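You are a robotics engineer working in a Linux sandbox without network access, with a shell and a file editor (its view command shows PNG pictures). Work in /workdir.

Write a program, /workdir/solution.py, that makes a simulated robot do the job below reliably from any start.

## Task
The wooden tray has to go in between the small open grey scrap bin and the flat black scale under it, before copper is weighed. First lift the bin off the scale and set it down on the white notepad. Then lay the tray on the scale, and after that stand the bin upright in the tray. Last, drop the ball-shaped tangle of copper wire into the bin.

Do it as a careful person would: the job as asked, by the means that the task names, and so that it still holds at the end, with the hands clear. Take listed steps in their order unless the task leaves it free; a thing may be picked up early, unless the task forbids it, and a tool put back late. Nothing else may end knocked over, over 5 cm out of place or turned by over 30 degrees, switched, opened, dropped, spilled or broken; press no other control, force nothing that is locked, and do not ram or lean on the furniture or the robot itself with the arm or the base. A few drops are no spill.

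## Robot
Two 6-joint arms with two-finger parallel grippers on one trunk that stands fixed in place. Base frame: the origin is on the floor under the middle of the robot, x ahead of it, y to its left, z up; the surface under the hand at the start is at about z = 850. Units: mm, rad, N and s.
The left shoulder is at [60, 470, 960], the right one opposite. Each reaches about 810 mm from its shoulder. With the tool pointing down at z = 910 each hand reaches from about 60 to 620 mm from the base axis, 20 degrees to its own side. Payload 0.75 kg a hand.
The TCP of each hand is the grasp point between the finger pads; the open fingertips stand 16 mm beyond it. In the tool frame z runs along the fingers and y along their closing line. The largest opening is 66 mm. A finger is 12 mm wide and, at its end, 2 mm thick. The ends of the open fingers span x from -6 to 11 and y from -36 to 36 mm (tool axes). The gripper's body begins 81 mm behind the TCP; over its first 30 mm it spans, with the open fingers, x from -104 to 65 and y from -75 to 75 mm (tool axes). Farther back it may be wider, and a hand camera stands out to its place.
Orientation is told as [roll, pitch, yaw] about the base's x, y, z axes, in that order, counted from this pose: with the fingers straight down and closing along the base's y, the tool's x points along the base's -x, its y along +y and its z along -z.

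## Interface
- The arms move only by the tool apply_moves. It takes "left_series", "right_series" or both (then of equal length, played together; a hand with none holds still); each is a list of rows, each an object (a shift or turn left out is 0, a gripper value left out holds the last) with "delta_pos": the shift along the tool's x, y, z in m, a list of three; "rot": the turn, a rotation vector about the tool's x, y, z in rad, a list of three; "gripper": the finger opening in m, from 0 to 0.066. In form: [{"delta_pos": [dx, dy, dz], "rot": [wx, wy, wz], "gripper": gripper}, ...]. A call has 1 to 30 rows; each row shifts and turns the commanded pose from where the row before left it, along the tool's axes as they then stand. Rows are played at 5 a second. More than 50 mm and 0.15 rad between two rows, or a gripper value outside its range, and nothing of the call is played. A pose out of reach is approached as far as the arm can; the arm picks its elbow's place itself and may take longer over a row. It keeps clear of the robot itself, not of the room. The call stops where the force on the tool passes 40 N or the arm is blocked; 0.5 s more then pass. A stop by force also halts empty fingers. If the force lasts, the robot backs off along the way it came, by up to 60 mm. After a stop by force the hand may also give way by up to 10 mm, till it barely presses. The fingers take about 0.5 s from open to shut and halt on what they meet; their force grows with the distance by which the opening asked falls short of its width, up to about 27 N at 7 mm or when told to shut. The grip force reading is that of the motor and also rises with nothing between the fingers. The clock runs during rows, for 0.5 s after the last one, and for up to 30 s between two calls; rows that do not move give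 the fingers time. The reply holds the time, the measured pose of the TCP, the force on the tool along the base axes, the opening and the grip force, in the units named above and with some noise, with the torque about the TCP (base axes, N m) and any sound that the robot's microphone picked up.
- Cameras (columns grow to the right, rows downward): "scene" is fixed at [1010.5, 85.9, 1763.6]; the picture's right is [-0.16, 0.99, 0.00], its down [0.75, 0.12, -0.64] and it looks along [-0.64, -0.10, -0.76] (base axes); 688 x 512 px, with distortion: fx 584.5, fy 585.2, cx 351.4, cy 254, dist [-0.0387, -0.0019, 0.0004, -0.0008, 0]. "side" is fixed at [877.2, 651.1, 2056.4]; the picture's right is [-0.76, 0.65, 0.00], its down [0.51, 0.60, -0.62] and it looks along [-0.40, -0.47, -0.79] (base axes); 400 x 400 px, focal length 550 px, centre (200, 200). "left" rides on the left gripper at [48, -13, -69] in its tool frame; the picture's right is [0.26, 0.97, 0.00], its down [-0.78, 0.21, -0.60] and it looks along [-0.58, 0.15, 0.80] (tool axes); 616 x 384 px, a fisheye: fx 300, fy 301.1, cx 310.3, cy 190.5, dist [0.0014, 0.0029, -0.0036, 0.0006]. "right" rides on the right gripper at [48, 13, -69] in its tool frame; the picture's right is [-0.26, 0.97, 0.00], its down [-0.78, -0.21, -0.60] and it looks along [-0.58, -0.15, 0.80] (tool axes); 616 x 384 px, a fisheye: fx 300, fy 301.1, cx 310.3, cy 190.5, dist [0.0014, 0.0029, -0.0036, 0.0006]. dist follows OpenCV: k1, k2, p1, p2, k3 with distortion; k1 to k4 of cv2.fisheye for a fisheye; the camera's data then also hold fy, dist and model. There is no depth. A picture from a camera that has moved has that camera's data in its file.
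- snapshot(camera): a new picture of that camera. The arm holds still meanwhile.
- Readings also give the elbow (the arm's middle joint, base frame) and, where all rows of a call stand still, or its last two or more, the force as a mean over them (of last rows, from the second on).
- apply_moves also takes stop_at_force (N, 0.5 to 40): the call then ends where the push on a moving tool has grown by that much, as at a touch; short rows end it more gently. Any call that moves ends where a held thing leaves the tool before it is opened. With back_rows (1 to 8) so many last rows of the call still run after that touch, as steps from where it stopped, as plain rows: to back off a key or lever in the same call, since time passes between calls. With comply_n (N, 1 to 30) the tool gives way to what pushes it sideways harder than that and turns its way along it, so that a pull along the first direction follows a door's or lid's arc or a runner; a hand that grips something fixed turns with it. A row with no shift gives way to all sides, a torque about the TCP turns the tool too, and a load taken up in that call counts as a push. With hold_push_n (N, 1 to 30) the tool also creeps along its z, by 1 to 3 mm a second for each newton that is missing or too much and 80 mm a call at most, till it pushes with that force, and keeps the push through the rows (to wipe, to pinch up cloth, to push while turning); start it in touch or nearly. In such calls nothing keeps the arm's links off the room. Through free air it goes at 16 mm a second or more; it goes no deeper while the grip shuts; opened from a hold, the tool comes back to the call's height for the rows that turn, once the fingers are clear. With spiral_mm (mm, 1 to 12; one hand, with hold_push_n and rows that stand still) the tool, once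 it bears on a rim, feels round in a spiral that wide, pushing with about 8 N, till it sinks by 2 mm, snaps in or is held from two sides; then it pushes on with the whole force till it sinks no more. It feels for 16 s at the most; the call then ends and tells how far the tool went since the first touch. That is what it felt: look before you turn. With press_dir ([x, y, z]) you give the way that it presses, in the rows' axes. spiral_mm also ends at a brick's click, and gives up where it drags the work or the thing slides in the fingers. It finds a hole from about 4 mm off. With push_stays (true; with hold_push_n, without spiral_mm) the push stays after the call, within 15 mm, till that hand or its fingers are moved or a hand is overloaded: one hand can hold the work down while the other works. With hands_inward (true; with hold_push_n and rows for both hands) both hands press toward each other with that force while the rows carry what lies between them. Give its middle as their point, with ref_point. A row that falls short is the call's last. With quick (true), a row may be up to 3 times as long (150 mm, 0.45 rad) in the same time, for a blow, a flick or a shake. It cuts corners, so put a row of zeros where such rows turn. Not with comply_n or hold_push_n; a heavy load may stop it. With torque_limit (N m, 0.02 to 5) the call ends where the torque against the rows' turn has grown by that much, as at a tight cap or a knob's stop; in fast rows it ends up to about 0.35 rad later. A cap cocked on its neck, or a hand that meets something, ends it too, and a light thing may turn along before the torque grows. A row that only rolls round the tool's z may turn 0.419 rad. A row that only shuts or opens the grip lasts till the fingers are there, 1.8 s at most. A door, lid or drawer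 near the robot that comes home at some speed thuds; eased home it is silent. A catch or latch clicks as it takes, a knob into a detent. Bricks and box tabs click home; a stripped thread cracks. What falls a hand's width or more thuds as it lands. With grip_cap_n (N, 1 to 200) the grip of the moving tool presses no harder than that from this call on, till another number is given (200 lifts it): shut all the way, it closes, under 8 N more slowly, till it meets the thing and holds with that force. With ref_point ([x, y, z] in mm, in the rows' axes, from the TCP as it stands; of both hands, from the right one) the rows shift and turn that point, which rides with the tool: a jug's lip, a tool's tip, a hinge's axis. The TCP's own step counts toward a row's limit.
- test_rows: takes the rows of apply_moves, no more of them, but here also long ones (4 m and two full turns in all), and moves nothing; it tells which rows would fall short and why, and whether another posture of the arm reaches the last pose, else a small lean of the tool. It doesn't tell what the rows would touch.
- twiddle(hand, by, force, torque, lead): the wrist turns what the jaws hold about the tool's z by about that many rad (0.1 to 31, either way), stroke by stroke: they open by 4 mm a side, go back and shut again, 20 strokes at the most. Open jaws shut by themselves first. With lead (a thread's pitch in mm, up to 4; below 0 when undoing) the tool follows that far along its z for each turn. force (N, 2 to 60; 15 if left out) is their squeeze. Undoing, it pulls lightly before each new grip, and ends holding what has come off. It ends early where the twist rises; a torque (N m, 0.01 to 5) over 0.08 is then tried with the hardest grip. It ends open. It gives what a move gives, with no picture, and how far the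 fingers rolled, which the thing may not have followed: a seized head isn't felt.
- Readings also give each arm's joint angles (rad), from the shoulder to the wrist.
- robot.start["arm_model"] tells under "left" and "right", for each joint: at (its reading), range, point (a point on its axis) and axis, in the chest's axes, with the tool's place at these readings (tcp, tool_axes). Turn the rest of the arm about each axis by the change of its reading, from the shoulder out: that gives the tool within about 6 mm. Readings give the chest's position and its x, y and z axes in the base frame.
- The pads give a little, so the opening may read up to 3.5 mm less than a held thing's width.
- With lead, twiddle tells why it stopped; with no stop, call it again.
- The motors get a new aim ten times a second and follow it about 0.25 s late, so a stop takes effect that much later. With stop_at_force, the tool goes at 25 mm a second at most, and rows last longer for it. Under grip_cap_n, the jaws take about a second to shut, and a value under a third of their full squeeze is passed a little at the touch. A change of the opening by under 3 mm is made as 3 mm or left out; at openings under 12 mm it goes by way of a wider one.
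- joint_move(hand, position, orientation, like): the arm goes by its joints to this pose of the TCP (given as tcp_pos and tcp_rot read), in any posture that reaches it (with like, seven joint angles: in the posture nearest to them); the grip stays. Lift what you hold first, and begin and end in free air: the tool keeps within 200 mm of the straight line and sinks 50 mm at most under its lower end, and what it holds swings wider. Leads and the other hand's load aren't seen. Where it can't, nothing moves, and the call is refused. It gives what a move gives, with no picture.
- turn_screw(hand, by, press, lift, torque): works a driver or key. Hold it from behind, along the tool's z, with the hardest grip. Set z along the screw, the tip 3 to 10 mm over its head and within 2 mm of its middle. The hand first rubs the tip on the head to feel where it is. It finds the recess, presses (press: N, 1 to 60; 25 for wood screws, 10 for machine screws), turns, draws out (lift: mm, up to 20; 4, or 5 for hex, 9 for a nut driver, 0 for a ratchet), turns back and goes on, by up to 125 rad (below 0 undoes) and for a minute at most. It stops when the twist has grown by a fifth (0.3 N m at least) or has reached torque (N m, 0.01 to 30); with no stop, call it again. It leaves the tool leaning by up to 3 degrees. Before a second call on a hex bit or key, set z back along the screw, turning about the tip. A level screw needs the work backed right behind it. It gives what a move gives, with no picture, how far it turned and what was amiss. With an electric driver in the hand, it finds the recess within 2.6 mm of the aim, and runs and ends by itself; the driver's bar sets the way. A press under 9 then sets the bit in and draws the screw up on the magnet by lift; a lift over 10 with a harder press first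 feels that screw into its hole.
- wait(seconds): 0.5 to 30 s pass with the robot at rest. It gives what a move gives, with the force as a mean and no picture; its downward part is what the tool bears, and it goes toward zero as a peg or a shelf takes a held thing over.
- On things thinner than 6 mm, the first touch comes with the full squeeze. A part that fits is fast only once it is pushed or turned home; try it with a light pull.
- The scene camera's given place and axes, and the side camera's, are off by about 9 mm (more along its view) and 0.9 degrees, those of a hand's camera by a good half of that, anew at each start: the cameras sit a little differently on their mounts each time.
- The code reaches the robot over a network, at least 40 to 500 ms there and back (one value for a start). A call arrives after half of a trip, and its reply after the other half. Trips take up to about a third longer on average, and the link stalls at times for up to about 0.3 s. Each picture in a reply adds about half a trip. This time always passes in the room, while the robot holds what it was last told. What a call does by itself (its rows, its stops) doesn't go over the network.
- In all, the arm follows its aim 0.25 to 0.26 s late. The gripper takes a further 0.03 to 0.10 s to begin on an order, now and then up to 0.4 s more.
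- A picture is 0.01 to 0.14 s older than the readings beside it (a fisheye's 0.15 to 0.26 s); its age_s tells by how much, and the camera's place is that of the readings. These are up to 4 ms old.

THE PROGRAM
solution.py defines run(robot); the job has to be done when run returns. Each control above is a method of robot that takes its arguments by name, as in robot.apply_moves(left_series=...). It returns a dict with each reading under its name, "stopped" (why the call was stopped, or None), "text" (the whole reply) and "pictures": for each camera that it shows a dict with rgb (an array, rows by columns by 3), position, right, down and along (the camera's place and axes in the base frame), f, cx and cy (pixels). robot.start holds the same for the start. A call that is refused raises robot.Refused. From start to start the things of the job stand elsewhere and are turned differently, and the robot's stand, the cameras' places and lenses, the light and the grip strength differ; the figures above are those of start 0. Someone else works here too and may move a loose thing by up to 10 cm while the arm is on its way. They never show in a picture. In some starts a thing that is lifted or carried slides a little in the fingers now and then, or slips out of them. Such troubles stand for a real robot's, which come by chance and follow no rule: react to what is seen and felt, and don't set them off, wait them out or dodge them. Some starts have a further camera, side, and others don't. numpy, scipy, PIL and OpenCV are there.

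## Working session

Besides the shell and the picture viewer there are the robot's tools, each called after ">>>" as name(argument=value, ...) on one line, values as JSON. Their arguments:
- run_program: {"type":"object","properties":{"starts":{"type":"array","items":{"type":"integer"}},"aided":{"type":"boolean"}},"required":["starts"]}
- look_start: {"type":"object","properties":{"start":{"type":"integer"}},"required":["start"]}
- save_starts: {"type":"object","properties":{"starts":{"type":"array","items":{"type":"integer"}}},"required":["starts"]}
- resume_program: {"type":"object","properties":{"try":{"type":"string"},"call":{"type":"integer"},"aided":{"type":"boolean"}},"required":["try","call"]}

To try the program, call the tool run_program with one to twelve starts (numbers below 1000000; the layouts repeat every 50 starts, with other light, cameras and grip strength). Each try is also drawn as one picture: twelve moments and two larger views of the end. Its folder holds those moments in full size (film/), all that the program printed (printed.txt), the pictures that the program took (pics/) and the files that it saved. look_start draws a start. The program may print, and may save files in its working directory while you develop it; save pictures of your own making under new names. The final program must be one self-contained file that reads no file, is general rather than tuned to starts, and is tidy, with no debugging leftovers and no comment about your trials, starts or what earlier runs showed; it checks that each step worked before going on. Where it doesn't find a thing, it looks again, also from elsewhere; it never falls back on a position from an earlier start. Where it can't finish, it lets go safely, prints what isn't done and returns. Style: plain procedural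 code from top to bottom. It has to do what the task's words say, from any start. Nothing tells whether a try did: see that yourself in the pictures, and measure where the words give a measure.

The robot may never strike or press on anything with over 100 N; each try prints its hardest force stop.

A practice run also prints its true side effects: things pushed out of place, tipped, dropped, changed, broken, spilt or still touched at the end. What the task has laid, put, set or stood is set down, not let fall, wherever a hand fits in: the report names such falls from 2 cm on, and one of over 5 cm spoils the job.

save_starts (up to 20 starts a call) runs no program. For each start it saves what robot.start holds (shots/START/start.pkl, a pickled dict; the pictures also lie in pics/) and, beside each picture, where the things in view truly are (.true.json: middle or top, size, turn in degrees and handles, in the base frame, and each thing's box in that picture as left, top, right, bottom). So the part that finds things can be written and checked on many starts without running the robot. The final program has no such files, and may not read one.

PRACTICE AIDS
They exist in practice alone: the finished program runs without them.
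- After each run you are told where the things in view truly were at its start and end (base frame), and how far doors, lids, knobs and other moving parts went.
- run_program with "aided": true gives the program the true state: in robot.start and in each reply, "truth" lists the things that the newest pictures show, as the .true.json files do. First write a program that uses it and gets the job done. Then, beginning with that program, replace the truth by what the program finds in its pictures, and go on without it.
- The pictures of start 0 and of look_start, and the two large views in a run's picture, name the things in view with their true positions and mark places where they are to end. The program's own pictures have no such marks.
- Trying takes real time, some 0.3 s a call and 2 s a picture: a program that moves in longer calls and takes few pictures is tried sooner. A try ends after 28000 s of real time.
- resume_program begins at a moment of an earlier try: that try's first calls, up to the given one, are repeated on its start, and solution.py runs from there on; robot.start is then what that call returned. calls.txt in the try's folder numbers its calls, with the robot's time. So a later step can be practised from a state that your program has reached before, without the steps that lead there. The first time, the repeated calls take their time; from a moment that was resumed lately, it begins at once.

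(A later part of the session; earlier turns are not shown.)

```bash
cd /workdir; mkdir -p dev; cat > dev/common.py <<'E'
import pickle, json, os, numpy as np, cv2
def load(s):
    d=pickle.load(open(f'/workdir/shots/{s}/start.pkl','rb'))
    T={}
    for c in d['pictures']:
        for t in json.load(open(f'/workdir/shots/{s}/pics/000_{c}.true.json'))['things']:
            k=t['name']+(' top' if 'top' in t else '')
            T.setdefault(k,t)
    return d,T
E
python3 - <<'E'
import sys; sys.path.insert(0,'/workdir/dev')
from common import *
for s in range(40):
    d,T=load(s)
    print(s, 'side' in d['pictures'], d['pictures']['scene']['position'], d['pictures']['scene']['rgb'].shape, d['pictures']['scene']['f'],d['left_tcp_pos'],d['right_tcp_pos'], d['chest position'])
    for k in sorted(T):
        t=T[k]
        if k in('parts bin top','wooden tray top'): continue
        print('    ',k,t.get('centre',t.get('top')),t['size'],t['yaw'])
E
```

```text
0 True [1010.5   85.9 1763.6] (512, 688, 3) 584.5 [252.9, 143.0, 1180.9] [268.4, -110.8, 1180.6] [-0.1, 0.0, 959.9]
     kitchen scale [440.0, -10.0, 859.0] [170.0, 220.0, 18.0] -90.0
     kitchen scale pan top [458.0, -10.0, 868.0] [146.0, 140.0] -90.0
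     notepad [363.0, -294.0, 854.0] [148.0, 210.0, 8.0] -146.0
     parts bin [460.0, -10.0, 931.0] [150.0, 235.0, 125.0] 90.0
     tangled copper wad [648.0, 110.0, 886.0] [61.0, 97.0, 72.0] -1.0
     wooden tray [391.0, 268.0, 865.0] [260.0, 200.0, 30.0] -91.0
1 True [ 865.3  574.6 2061. ] (512, 688, 3) 663.3 [255.6, 137.6, 1180.5] [258.6, -131.2, 1180.8] [0.1, -0.2, 960.3]
     kitchen scale [440.0, -60.0, 859.0] [170.0, 220.0, 18.0] -90.0
     kitchen scale pan top [458.0, -60.0, 868.0] [146.0, 140.0] -90.0
     notepad [350.0, -318.0, 854.0] [148.0, 210.0, 8.0] -167.0
     parts bin [460.0, -60.0, 931.0] [150.0, 235.0, 125.0] 90.0
     tangled copper wad [628.0, 81.0, 886.0] [61.0, 97.0, 72.0] 3.0
     wooden tray [392.0, 215.0, 865.0] [260.0, 200.0, 30.0] -86.0
2 True [ 974.3  723.  2037.8] (512, 688, 3) 663.3 [280.2, 217.0, 1181.1] [300.5, -470.5, 1158.3] [-0.3, 0.1, 960.0]
     kitchen scale [440.0, 40.0, 859.0] [170.0, 220.0, 18.0] -90.0
     kitchen scale pan top [458.0, 40.0, 868.0] [146.0, 140.0] -90.0
     notepad [393.0, -191.0, 854.0] [148.0, 210.0, 8.0] -96.0
     parts bin [460.0, 40.0, 931.0] [150.0, 235.0, 125.0] 90.0
     steel rule [624.0, -464.0, 851.0] [340.0, 48.0, 2.0] 122.0
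     tangled copper wad [618.0, 195.0, 886.0] [61.0, 97.0, 72.0] 109.0
     wooden tray [367.0, 326.0, 865.0] [260.0, 200.0, 30.0] 99.0
3 True [ 883.4  249.6 1790.7] (512, 688, 3) 575.5 [292.7, 200.0, 1180.9] [300.6, -470.3, 1158.4] [0.0, -0.1, 959.8]
     kitchen scale [440.0, -10.0, 859.0] [170.0, 220.0, 18.0] -90.0
     kitchen scale pan top [458.0, -10.0, 868.0] [146.0, 140.0] -90.0
     notepad [338.0, -266.0, 854.0] [148.0, 210.0, 8.0] -177.0
     parts bin [460.0, -10.0, 931.0] [150.0, 235.0, 125.0] 90.0
     steel rule [624.0, -514.0, 851.0] [340.0, 48.0, 2.0] 122.0
     tangled copper wad [591.0, 129.0, 886.0] [61.0, 97.0, 72.0] -93.0
     wooden tray [370.0, 255.0, 865.0] [260.0, 200.0, 30.0] 176.0
4 True [1111.4  165.7 1664.9] (512, 688, 3) 593.4 [267.1, 114.0, 1181.0] [300.1, -469.9, 1158.4] [-0.1, -0.2, 960.0]
     kitchen scale [440.0, -10.0, 859.0] [170.0, 220.0, 18.0] -90.0
     kitchen scale pan top [458.0, -10.0, 868.0] [146.0, 140.0] -90.0
     notepad [397.0, -291.0, 854.0] [148.0, 210.0, 8.0] 179.0
     parts bin [460.0, -10.0, 931.0] [150.0, 235.0, 125.0] 90.0
     steel rule [624.0, -514.0, 851.0] [340.0, 48.0, 2.0] 122.0
     tangled copper wad [649.0, 138.0, 886.0] [61.0, 97.0, 72.0] 6.0
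     wooden tray [383.0, 255.0, 865.0] [260.0, 200.0, 30.0] -175.0
5 True [ 962.7  390.6 1714.7] (512, 688, 3) 604.5 [300.2, 189.5, 1181.4] [300.8, -469.7, 1158.2] [0.2, -0.1, 960.0]
     kitchen scale [440.0, 40.0, 859.0] [170.0, 220.0, 18.0] -90.0
     kitchen scale pan top [458.0, 40.0, 868.0] [146.0, 140.0] -90.0
     notepad [394.0, -256.0, 854.0] [148.0, 210.0, 8.0] -10.0
     parts bin [460.0, 40.0, 931.0] [150.0, 235.0, 125.0] 90.0
     steel rule [624.0, -464.0, 851.0] [340.0, 48.0, 2.0] 122.0
     tangled copper wad [590.0, 186.0, 886.0] [61.0, 97.0, 72.0] -92.0
     wooden tray [366.0, 285.0, 865.0] [260.0, 200.0, 30.0] 97.0
6 True [1099.2 -150.  1708.8] (512, 688, 3) 609.5 [265.2, 118.6, 1180.7] [300.7, -470.5, 1158.1] [-0.2, -0.0, 960.1]
     kitchen scale [440.0, -10.0, 859.0] [170.0, 220.0, 18.0] -90.0
     kitchen scale pan top [458.0, -10.0, 868.0] [146.0, 140.0] -90.0
     notepad [374.0, -329.0, 854.0] [148.0, 210.0, 8.0] 172.0
     parts bin [460.0, -10.0, 931.0] [150.0, 235.0, 125.0] 90.0
     steel rule [624.0, -514.0, 851.0] [340.0, 48.0, 2.0] 122.0
     tangled copper wad [637.0, 136.0, 886.0] [61.0, 97.0, 72.0] -85.0
     wooden tray [384.0, 272.0, 865.0] [260.0, 200.0, 30.0] 177.0
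7 True [1013.6  218.9 1746.9] (512, 688, 3) 573.5 [300.4, 470.1, 1176.1] [270.4, -106.3, 1180.4] [0.0, 0.1, 960.1]
     copper wire hank [470.0, 680.0, 855.0] [52.0, 80.0, 11.0] 69.0
     kettle base plug [271.0, 800.0, 990.0] [36.0, 40.0, 43.0] 90.0
     kitchen scale [440.0, -60.0, 859.0] [170.0, 220.0, 18.0] -90.0
     kitchen scale pan top [458.0, -60.0, 868.0] [146.0, 140.0] -90.0
     notepad [338.0, -324.0, 854.0] [148.0, 210.0, 8.0] 13.0
     parts bin [460.0, -60.0, 931.0] [150.0, 235.0, 125.0] 90.0
     tangled copper wad [559.0, 88.0, 886.0] [61.0, 97.0, 72.0] 92.0
     wooden tray [368.0, 187.0, 865.0] [260.0, 200.0, 30.0] 77.0
8 True [ 938.5  547.5 1753.9] (512, 688, 3) 651.1 [269.2, 230.9, 1181.3] [300.4, -470.2, 1158.0] [-0.2, -0.0, 960.0]
     kitchen scale [440.0, 40.0, 859.0] [170.0, 220.0, 18.0] -90.0
     kitchen scale pan top [458.0, 40.0, 868.0] [146.0, 140.0] -90.0
     notepad [394.0, -165.0, 854.0] [148.0, 210.0, 8.0] 101.0
     parts bin [460.0, 40.0, 931.0] [150.0, 235.0, 125.0] 90.0
     steel rule [624.0, -464.0, 851.0] [340.0, 48.0, 2.0] 122.0
     tangled copper wad [640.0, 161.0, 886.0] [61.0, 97.0, 72.0] 19.0
     wooden tray [389.0, 364.0, 865.0] [260.0, 200.0, 30.0] 75.0
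9 True [1053.4 -329.6 1558.1] (512, 688, 3) 624.9 [295.2, 196.3, 1180.5] [266.9, -113.8, 1180.4] [0.1, 0.1, 959.9]
     kitchen scale [440.0, -10.0, 859.0] [170.0, 220.0, 18.0] -90.0
     kitchen scale pan top [458.0, -10.0, 868.0] [146.0, 140.0] -90.0
     notepad [344.0, -249.0, 854.0] [148.0, 210.0, 8.0] 20.0
     parts bin [460.0, -10.0, 931.0] [150.0, 235.0, 125.0] 90.0
     tangled copper wad [629.0, 54.0, 886.0] [61.0, 97.0, 72.0] 0.0
     wooden tray [357.0, 251.0, 865.0] [260.0, 200.0, 30.0] 180.0
10 True [1111.7 -379.1 1606.5] (512, 688, 3) 601.3 [278.1, 220.3, 1201.4] [300.5, -470.2, 1158.3] [0.0, -0.0, 960.0]
     kitchen scale [440.0, 40.0, 859.0] [170.0, 220.0, 18.0] -90.0
     kitchen scale pan top [458.0, 40.0, 868.0] [146.0, 140.0] -90.0
     notepad [341.0, -243.0, 854.0] [148.0, 210.0, 8.0] -157.0
     parts bin [460.0, 40.0, 931.0] [150.0, 235.0, 125.0] 90.0
     steel rule [624.0, -464.0, 851.0] [340.0, 48.0, 2.0] 122.0
     tangled copper wad [604.0, 176.0, 886.0] [61.0, 97.0, 72.0] 83.0
     wooden tray [383.0, 373.0, 865.0] [260.0, 200.0, 30.0] 74.0
11 True [ 900.4 -287.8 1810. ] (512, 688, 3) 606.1 [300.3, 469.9, 1178.8] [262.8, -122.8, 1181.1] [-0.0, -0.0, 960.0]
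     copper wire hank [470.0, 680.0, 855.0] [52.0, 80.0, 11.0] 69.0
     kettle base plug [271.0, 800.0, 990.0] [36.0, 40.0, 43.0] 90.0
     kitchen scale [440.0, -60.0, 859.0] [170.0, 220.0, 18.0] -90.0
     kitchen scale pan top [458.0, -60.0, 868.0] [146.0, 140.0] -90.0
     notepad [367.0, -311.0, 854.0] [148.0, 210.0, 8.0] 79.0
     parts bin [460.0, -60.0, 931.0] [150.0, 235.0, 125.0] 90.0
     tangled copper wad [603.0, 87.0, 886.0] [61.0, 97.0, 72.0] 77.0
     wooden tray [370.0, 203.0, 865.0] [260.0, 200.0, 30.0] 15.0
12 True [1018.5 -193.1 1775.5] (512, 688, 3) 618.3 [286.5, 208.6, 1181.4] [300.4, -469.8, 1158.3] [0.1, 0.0, 960.1]
     kitchen scale [440.0, 40.0, 859.0] [170.0, 220.0, 18.0] -90.0
     kitchen scale pan top [458.0, 40.0, 868.0] [146.0, 140.0] -90.0
     notepad [392.0, -219.0, 854.0] [148.0, 210.0, 8.0] 101.0
     parts bin [460.0, 40.0, 931.0] [150.0, 235.0, 125.0] 90.0
     steel rule [624.0, -464.0, 851.0] [340.0, 48.0, 2.0] 122.0
     tangled copper wad [609.0, 186.0, 886.0] [61.0, 97.0, 72.0] -77.0
     wooden tray [410.0, 280.0, 865.0] [260.0, 200.0, 30.0] -90.0
13 True [1089.7 -228.9 1720.9] (512, 688, 3) 607.9 [295.0, 196.6, 1180.8] [300.3, -469.6, 1158.5] [-0.0, -0.1, 959.9]
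     kitchen scale [440.0, -10.0, 859.0] [170.0, 220.0, 18.0] -90.0
     kitchen scale pan top [458.0, -10.0, 868.0] [146.0, 140.0] -90.0
     notepad [381.0, -249.0, 854.0] [148.0, 210.0, 8.0] -172.0
     parts bin [460.0, -10.0, 931.0] [150.0, 235.0, 125.0] 90.0
     steel rule [624.0, -514.0, 851.0] [340.0, 48.0, 2.0] 122.0
     tangled copper wad [628.0, 108.0, 886.0] [61.0, 97.0, 72.0] 5.0
     wooden tray [400.0, 323.0, 865.0] [260.0, 200.0, 30.0] 98.0
14 True [ 921.8  243.4 1809. ] (512, 688, 3) 595.0 [271.4, 102.7, 1179.8] [267.3, -113.5, 1180.7] [0.1, 0.0, 960.1]
     kitchen scale [440.0, -60.0, 859.0] [170.0, 220.0, 18.0] -90.0
     kitchen scale pan top [458.0, -60.0, 868.0] [146.0, 140.0] -90.0
     notepad [365.0, -306.0, 854.0] [148.0, 210.0, 8.0] 114.0
     parts bin [460.0, -60.0, 931.0] [150.0, 235.0, 125.0] 90.0
     tangled copper wad [629.0, 76.0, 886.0] [61.0, 97.0, 72.0] 102.0
     wooden tray [367.0, 246.0, 865.0] [260.0, 200.0, 30.0] 73.0
15 True [ 864.4  333.1 1813.2] (512, 688, 3) 571.1 [291.1, 201.7, 1180.9] [300.3, -469.5, 1158.6] [0.2, -0.0, 960.0]
     kitchen scale [440.0, 40.0, 859.0] [170.0, 220.0, 18.0] -90.0
     kitchen scale pan top [458.0, 40.0, 868.0] [146.0, 140.0] -90.0
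     notepad [356.0, -237.0, 854.0] [148.0, 210.0, 8.0] 52.0
     parts bin [460.0, 40.0, 931.0] [150.0, 235.0, 125.0] 90.0
     steel rule [624.0, -464.0, 851.0] [340.0, 48.0, 2.0] 122.0
     tangled copper wad [631.0, 168.0, 886.0] [61.0, 97.0, 72.0] 169.0
     wooden tray [370.0, 281.0, 865.0] [260.0, 200.0, 30.0] -5.0
16 True [1465.   444.8 1829.4] (512, 688, 3) 663.3 [253.1, 142.2, 1181.5] [300.5, -469.5, 1158.6] [0.1, -0.2, 959.9]
     kitchen scale [490.0, 40.0, 859.0] [170.0, 220.0, 18.0] -90.0
     kitchen scale pan top [508.0, 40.0, 868.0] [146.0, 140.0] -90.0
     notepad [406.0, -212.0, 854.0] [148.0, 210.0, 8.0] 85.0
     parts bin [510.0, 40.0, 931.0] [150.0, 235.0, 125.0] 90.0
     tangled copper wad [697.0, 158.0, 886.0] [61.0, 97.0, 72.0] 174.0
     wooden tray [430.0, 331.0, 865.0] [260.0, 200.0, 30.0] 109.0
17 True [1371.3  415.8 1884.5] (512, 688, 3) 663.3 [302.3, 185.5, 1181.2] [300.5, -470.6, 1158.1] [0.0, 0.2, 960.0]
     kitchen scale [440.0, -10.0, 859.0] [170.0, 220.0, 18.0] -90.0
     kitchen scale pan top [458.0, -10.0, 868.0] [146.0, 140.0] -90.0
     notepad [386.0, -282.0, 854.0] [148.0, 210.0, 8.0] -110.0
     parts bin [460.0, -10.0, 931.0] [150.0, 235.0, 125.0] 90.0
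     steel rule [624.0, -514.0, 851.0] [340.0, 48.0, 2.0] 122.0
     tangled copper wad [646.0, 65.0, 886.0] [61.0, 97.0, 72.0] 172.0
     wooden tray [373.0, 300.0, 865.0] [260.0, 200.0, 30.0] -109.0
18 True [1097.9  519.2 1697. ] (512, 688, 3) 648.5 [291.5, 201.4, 1181.0] [300.8, -470.5, 1158.1] [-0.1, 0.0, 960.1]
     kitchen scale [490.0, 40.0, 859.0] [170.0, 220.0, 18.0] -90.0
     kitchen scale pan top [508.0, 40.0, 868.0] [146.0, 140.0] -90.0
     notepad [452.0, -251.0, 854.0] [148.0, 210.0, 8.0] 163.0
     parts bin [510.0, 40.0, 931.0] [150.0, 235.0, 125.0] 90.0
     tangled copper wad [670.0, 170.0, 886.0] [61.0, 97.0, 72.0] 90.0
     wooden tray [421.0, 397.0, 865.0] [260.0, 200.0, 30.0] -74.0
19 True [1193.1  488.5 2031.5] (512, 688, 3) 663.3 [296.2, 195.4, 1181.3] [300.5, -470.5, 1158.5] [0.0, -0.0, 959.9]
     kitchen scale [490.0, 40.0, 859.0] [170.0, 220.0, 18.0] -90.0
     kitchen scale pan top [508.0, 40.0, 868.0] [146.0, 140.0] -90.0
     notepad [429.0, -285.0, 854.0] [148.0, 210.0, 8.0] 69.0
     parts bin [510.0, 40.0, 931.0] [150.0, 235.0, 125.0] 90.0
     tangled copper wad [670.0, 170.0, 886.0] [61.0, 97.0, 72.0] 90.0
     wooden tray [408.0, 289.0, 865.0] [260.0, 200.0, 30.0] -80.0
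20 True [1032.7 -349.6 1735.7] (512, 688, 3) 627.6 [294.7, 198.1, 1181.7] [300.3, -470.6, 1158.4] [-0.1, -0.0, 959.8]
     kitchen scale [440.0, -10.0, 859.0] [170.0, 220.0, 18.0] -90.0
     kitchen scale pan top [458.0, -10.0, 868.0] [146.0, 140.0] -90.0
     notepad [390.0, -271.0, 854.0] [148.0, 210.0, 8.0] 168.0
     parts bin [460.0, -10.0, 931.0] [150.0, 235.0, 125.0] 90.0
     steel rule [624.0, -514.0, 851.0] [340.0, 48.0, 2.0] 122.0
     tangled copper wad [639.0, 115.0, 886.0] [61.0, 97.0, 72.0] 1.0
     wooden tray [380.0, 321.0, 865.0] [260.0, 200.0, 30.0] -99.0
21 True [1067.5  318.7 1606.7] (512, 688, 3) 566.9 [281.6, 215.8, 1181.6] [300.6, -470.3, 1158.0] [0.1, -0.2, 960.0]
     kitchen scale [440.0, 40.0, 859.0] [170.0, 220.0, 18.0] -90.0
     kitchen scale pan top [458.0, 40.0, 868.0] [146.0, 140.0] -90.0
     notepad [345.0, -246.0, 854.0] [148.0, 210.0, 8.0] -77.0
     parts bin [460.0, 40.0, 931.0] [150.0, 235.0, 125.0] 90.0
     steel rule [624.0, -464.0, 851.0] [340.0, 48.0, 2.0] 122.0
     tangled copper wad [626.0, 197.0, 886.0] [61.0, 97.0, 72.0] -83.0
     wooden tray [395.0, 280.0, 865.0] [260.0, 200.0, 30.0] 180.0
22 True [1132.3  -80.7 1603.1] (512, 688, 3) 591.0 [253.2, 142.8, 1180.3] [270.8, -104.8, 1179.8] [-0.1, 0.1, 959.9]
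     kitchen scale [440.0, -10.0, 859.0] [170.0, 220.0, 18.0] -90.0
     kitchen scale pan top [458.0, -10.0, 868.0] [146.0, 140.0] -90.0
     notepad [366.0, -316.0, 854.0] [148.0, 210.0, 8.0] -146.0
     parts bin [460.0, -10.0, 931.0] [150.0, 235.0, 125.0] 90.0
     tangled copper wad [628.0, 159.0, 886.0] [61.0, 97.0, 72.0] 92.0
     wooden tray [395.0, 230.0, 865.0] [260.0, 200.0, 30.0] 180.0
23 True [1199.6 -252.1 1588.4] (512, 688, 3) 627.0 [299.2, 189.3, 1181.1] [300.8, -469.8, 1158.5] [0.0, -0.1, 960.1]
     kitchen scale [440.0, 40.0, 859.0] [170.0, 220.0, 18.0] -90.0
     kitchen scale pan top [458.0, 40.0, 868.0] [146.0, 140.0] -90.0
     notepad [374.0, -189.0, 854.0] [148.0, 210.0, 8.0] -176.0
     parts bin [460.0, 40.0, 931.0] [150.0, 235.0, 125.0] 90.0
     steel rule [624.0, -464.0, 851.0] [340.0, 48.0, 2.0] 122.0
     tangled copper wad [613.0, 189.0, 886.0] [61.0, 97.0, 72.0] -78.0
     wooden tray [373.0, 338.0, 865.0] [260.0, 200.0, 30.0] 98.0
24 True [1075.1  388.9 1572.2] (512, 688, 3) 604.6 [301.3, 188.4, 1180.9] [300.6, -469.6, 1158.2] [-0.1, 0.0, 960.0]
     kitchen scale [440.0, 40.0, 859.0] [170.0, 220.0, 18.0] -90.0
     kitchen scale pan top [458.0, 40.0, 868.0] [146.0, 140.0] -90.0
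     notepad [349.0, -219.0, 854.0] [148.0, 210.0, 8.0] 94.0
     parts bin [460.0, 40.0, 931.0] [150.0, 235.0, 125.0] 90.0
     steel rule [624.0, -464.0, 851.0] [340.0, 48.0, 2.0] 122.0
     tangled copper wad [605.0, 180.0, 886.0] [61.0, 97.0, 72.0] -89.0
     wooden tray [366.0, 278.0, 865.0] [260.0, 200.0, 30.0] -169.0
25 True [1209.   659.4 1902.1] (512, 688, 3) 663.3 [300.8, 187.3, 1181.2] [300.5, -470.2, 1158.2] [0.2, -0.2, 960.1]
     kitchen scale [440.0, 40.0, 859.0] [170.0, 220.0, 18.0] -90.0
     kitchen scale pan top [458.0, 40.0, 868.0] [146.0, 140.0] -90.0
     notepad [358.0, -199.0, 854.0] [148.0, 210.0, 8.0] -178.0
     parts bin [460.0, 40.0, 931.0] [150.0, 235.0, 125.0] 90.0
     steel rule [624.0, -464.0, 851.0] [340.0, 48.0, 2.0] 122.0
     tangled copper wad [649.0, 185.0, 886.0] [61.0, 97.0, 72.0] -177.0
     wooden tray [352.0, 334.0, 865.0] [260.0, 200.0, 30.0] -86.0
26 True [1139.  -309.3 1647.2] (512, 688, 3) 611.3 [293.3, 199.1, 1181.9] [300.5, -470.2, 1158.2] [-0.1, 0.1, 959.9]
     kitchen scale [490.0, 40.0, 859.0] [170.0, 220.0, 18.0] -90.0
     kitchen scale pan top [508.0, 40.0, 868.0] [146.0, 140.0] -90.0
     notepad [377.0, -249.0, 854.0] [148.0, 210.0, 8.0] -174.0
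     parts bin [510.0, 40.0, 931.0] [150.0, 235.0, 125.0] 90.0
     tangled copper wad [684.0, 158.0, 886.0] [61.0, 97.0, 72.0] 170.0
     wooden tray [442.0, 313.0, 865.0] [260.0, 200.0, 30.0] -84.0
27 True [1157.1  -71.9 1759. ] (512, 688, 3) 632.6 [254.3, 140.9, 1180.3] [300.3, -470.4, 1158.2] [-0.1, -0.0, 960.0]
     kitchen scale [490.0, 40.0, 859.0] [170.0, 220.0, 18.0] -90.0
     kitchen scale pan top [508.0, 40.0, 868.0] [146.0, 140.0] -90.0
     notepad [416.0, -252.0, 854.0] [148.0, 210.0, 8.0] -29.0
     parts bin [510.0, 40.0, 931.0] [150.0, 235.0, 125.0] 90.0
     tangled copper wad [673.0, 184.0, 886.0] [61.0, 97.0, 72.0] -113.0
     wooden tray [425.0, 301.0, 865.0] [260.0, 200.0, 30.0] -112.0
28 True [ 928.4  401.1 1756.4] (512, 688, 3) 608.8 [302.8, 185.1, 1180.5] [300.5, -470.1, 1158.5] [-0.0, 0.1, 960.1]
     kitchen scale [440.0, -10.0, 859.0] [170.0, 220.0, 18.0] -90.0
     kitchen scale pan top [458.0, -10.0, 868.0] [146.0, 140.0] -90.0
     notepad [390.0, -341.0, 854.0] [148.0, 210.0, 8.0] 29.0
     parts bin [460.0, -10.0, 931.0] [150.0, 235.0, 125.0] 90.0
     steel rule [624.0, -514.0, 851.0] [340.0, 48.0, 2.0] 122.0
     tangled copper wad [620.0, 120.0, 886.0] [61.0, 97.0, 72.0] 90.0
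     wooden tray [397.0, 285.0, 865.0] [260.0, 200.0, 30.0] 93.0
29 True [ 989.4  428.2 1644.7] (512, 688, 3) 608.3 [257.0, 134.8, 1180.3] [300.6, -470.5, 1158.0] [0.1, -0.1, 960.1]
     kitchen scale [440.0, 40.0, 859.0] [170.0, 220.0, 18.0] -90.0
     kitchen scale pan top [458.0, 40.0, 868.0] [146.0, 140.0] -90.0
     notepad [383.0, -251.0, 854.0] [148.0, 210.0, 8.0] -126.0
     parts bin [460.0, 40.0, 931.0] [150.0, 235.0, 125.0] 90.0
     steel rule [624.0, -464.0, 851.0] [340.0, 48.0, 2.0] 122.0
     tangled copper wad [632.0, 146.0, 886.0] [61.0, 97.0, 72.0] 5.0
     wooden tray [368.0, 270.0, 865.0] [260.0, 200.0, 30.0] 90.0
30 True [ 962.9 -242.7 1706.5] (512, 688, 3) 591.1 [261.5, 126.7, 1180.2] [267.6, -112.5, 1180.5] [0.1, -0.0, 960.0]
     kitchen scale [440.0, -10.0, 859.0] [170.0, 220.0, 18.0] -90.0
     kitchen scale pan top [458.0, -10.0, 868.0] [146.0, 140.0] -90.0
     notepad [400.0, -243.0, 854.0] [148.0, 210.0, 8.0] 100.0
     parts bin [460.0, -10.0, 931.0] [150.0, 235.0, 125.0] 90.0
     tangled copper wad [636.0, 78.0, 886.0] [61.0, 97.0, 72.0] -13.0
     wooden tray [355.0, 250.0, 865.0] [260.0, 200.0, 30.0] -86.0
31 True [1156.7  608.3 1897.9] (512, 688, 3) 663.3 [295.8, 195.9, 1181.7] [300.3, -470.1, 1158.5] [-0.0, -0.1, 960.0]
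     kitchen scale [440.0, -10.0, 859.0] [170.0, 220.0, 18.0] -90.0
     kitchen scale pan top [458.0, -10.0, 868.0] [146.0, 140.0] -90.0
     notepad [369.0, -279.0, 854.0] [148.0, 210.0, 8.0] -36.0
     parts bin [460.0, -10.0, 931.0] [150.0, 235.0, 125.0] 90.0
     steel rule [624.0, -514.0, 851.0] [340.0, 48.0, 2.0] 122.0
     tangled copper wad [597.0, 139.0, 886.0] [61.0, 97.0, 72.0] 176.0
     wooden tray [373.0, 249.0, 865.0] [260.0, 200.0, 30.0] -111.0
32 True [1421.1 -321.  1917.1] (512, 688, 3) 663.3 [288.2, 207.9, 1181.1] [300.5, -470.5, 1158.2] [-0.1, -0.2, 959.8]
     kitchen scale [490.0, 40.0, 859.0] [170.0, 220.0, 18.0] -90.0
     kitchen scale pan top [508.0, 40.0, 868.0] [146.0, 140.0] -90.0
     notepad [472.0, -187.0, 854.0] [148.0, 210.0, 8.0] -180.0
     parts bin [510.0, 40.0, 931.0] [150.0, 235.0, 125.0] 90.0
     tangled copper wad [691.0, 169.0, 886.0] [61.0, 97.0, 72.0] -22.0
     wooden tray [414.0, 313.0, 865.0] [260.0, 200.0, 30.0] -178.0
33 True [1085.  -257.1 1687.5] (512, 688, 3) 637.8 [254.3, 140.6, 1180.8] [300.7, -470.3, 1158.3] [-0.1, -0.2, 960.1]
     kitchen scale [440.0, -10.0, 859.0] [170.0, 220.0, 18.0] -90.0
     kitchen scale pan top [458.0, -10.0, 868.0] [146.0, 140.0] -90.0
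     notepad [412.0, -315.0, 854.0] [148.0, 210.0, 8.0] 14.0
     parts bin [460.0, -10.0, 931.0] [150.0, 235.0, 125.0] 90.0
     steel rule [624.0, -514.0, 851.0] [340.0, 48.0, 2.0] 122.0
     tangled copper wad [619.0, 131.0, 886.0] [61.0, 97.0, 72.0] -111.0
     wooden tray [390.0, 256.0, 865.0] [260.0, 200.0, 30.0] -89.0
34 True [1030.7 -268.4 1746.3] (512, 688, 3) 626.2 [297.9, 192.0, 1181.6] [300.8, -470.1, 1158.5] [-0.0, -0.0, 960.0]
     kitchen scale [440.0, -10.0, 859.0] [170.0, 220.0, 18.0] -90.0
     kitchen scale pan top [458.0, -10.0, 868.0] [146.0, 140.0] -90.0
     notepad [375.0, -345.0, 854.0] [148.0, 210.0, 8.0] 80.0
     parts bin [460.0, -10.0, 931.0] [150.0, 235.0, 125.0] 90.0
     steel rule [624.0, -514.0, 851.0] [340.0, 48.0, 2.0] 122.0
     tangled copper wad [640.0, 87.0, 886.0] [61.0, 97.0, 72.0] -8.0
     wooden tray [378.0, 274.0, 865.0] [260.0, 200.0, 30.0] 89.0
35 True [1206.4 -387.2 2000. ] (512, 688, 3) 663.3 [256.3, 136.7, 1180.5] [300.5, -470.2, 1158.6] [-0.1, 0.0, 959.9]
     kitchen scale [440.0, -60.0, 859.0] [170.0, 220.0, 18.0] -90.0
     kitchen scale pan top [458.0, -60.0, 868.0] [146.0, 140.0] -90.0
     notepad [358.0, -326.0, 854.0] [148.0, 210.0, 8.0] -168.0
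     parts bin [460.0, -60.0, 931.0] [150.0, 235.0, 125.0] 90.0
     tangled copper wad [624.0, 79.0, 886.0] [61.0, 97.0, 72.0] -80.0
     wooden tray [344.0, 211.0, 865.0] [260.0, 200.0, 30.0] -87.0
36 True [ 891.  -245.  1802.3] (512, 688, 3) 622.2 [269.3, 109.2, 1180.4] [271.1, -103.9, 1180.4] [-0.0, -0.0, 960.0]
     kitchen scale [440.0, -10.0, 859.0] [170.0, 220.0, 18.0] -90.0
     kitchen scale pan top [458.0, -10.0, 868.0] [146.0, 140.0] -90.0
     notepad [362.0, -306.0, 854.0] [148.0, 210.0, 8.0] -138.0
     parts bin [460.0, -10.0, 931.0] [150.0, 235.0, 125.0] 90.0
     tangled copper wad [601.0, 135.0, 886.0] [61.0, 97.0, 72.0] 72.0
     wooden tray [395.0, 230.0, 865.0] [260.0, 200.0, 30.0] 180.0
37 True [ 918.2 -321.5 1821.5] (512, 688, 3) 582.1 [300.3, 470.3, 1177.8] [263.7, -121.7, 1180.6] [0.0, 0.0, 960.0]
     copper wire hank [520.0, 680.0, 855.0] [52.0, 80.0, 11.0] 69.0
     kettle base plug [321.0, 800.0, 990.0] [36.0, 40.0, 43.0] 90.0
     kitchen scale [490.0, -60.0, 859.0] [170.0, 220.0, 18.0] -90.0
     kitchen scale pan top [508.0, -60.0, 868.0] [146.0, 140.0] -90.0
     notepad [434.0, -301.0, 854.0] [148.0, 210.0, 8.0] -7.0
     parts bin [510.0, -60.0, 931.0] [150.0, 235.0, 125.0] 90.0
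     tangled copper wad [653.0, 86.0, 886.0] [61.0, 97.0, 72.0] 174.0
     wooden tray [449.0, 236.0, 865.0] [260.0, 200.0, 30.0] -85.0
38 True [1048.5 -209.5 1753.6] (512, 688, 3) 615.0 [266.5, 116.5, 1180.4] [300.6, -470.1, 1158.7] [0.0, 0.1, 960.2]
     kitchen scale [440.0, -10.0, 859.0] [170.0, 220.0, 18.0] -90.0
     kitchen scale pan top [458.0, -10.0, 868.0] [146.0, 140.0] -90.0
     notepad [375.0, -270.0, 854.0] [148.0, 210.0, 8.0] 107.0
     parts bin [460.0, -10.0, 931.0] [150.0, 235.0, 125.0] 90.0
     steel rule [624.0, -514.0, 851.0] [340.0, 48.0, 2.0] 122.0
     tangled copper wad [639.0, 134.0, 886.0] [61.0, 97.0, 72.0] 25.0
     wooden tray [375.0, 252.0, 865.0] [260.0, 200.0, 30.0] 98.0
39 True [1165.8   -5.4 1596.1] (512, 688, 3) 607.1 [282.6, 214.0, 1181.7] [300.9, -469.9, 1158.4] [-0.1, 0.0, 960.1]
     kitchen scale [440.0, 40.0, 859.0] [170.0, 220.0, 18.0] -90.0
     kitchen scale pan top [458.0, 40.0, 868.0] [146.0, 140.0] -90.0
     notepad [337.0, -252.0, 854.0] [148.0, 210.0, 8.0] 10.0
     parts bin [460.0, 40.0, 931.0] [150.0, 235.0, 125.0] 90.0
     steel rule [624.0, -464.0, 851.0] [340.0, 48.0, 2.0] 122.0
     tangled copper wad [640.0, 180.0, 886.0] [61.0, 97.0, 72.0] 179.0
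     wooden tray [360.0, 261.0, 865.0] [260.0, 200.0, 30.0] -5.0
```

```bash
cd /workdir; python3 - <<'E'
import sys; sys.path.insert(0,'/workdir/dev')
from common import *
for k in range(4):
    ims=[]
    for s in range(k*9,k*9+9):
        d,T=load(s)
        im=cv2.resize(d['pictures']['scene']['rgb'],(640,476))[:,:,::-1].copy()
        cv2.putText(im,str(s),(5,25),0,0.9,(0,0,255),2)
        ims.append(im)
    cv2.imwrite(f'dev/m{k}.jpg',np.vstack([np.hstack(ims[i*3:i*3+3]) for i in range(3)]),[1,92])
E
```

```text
(no output)
```

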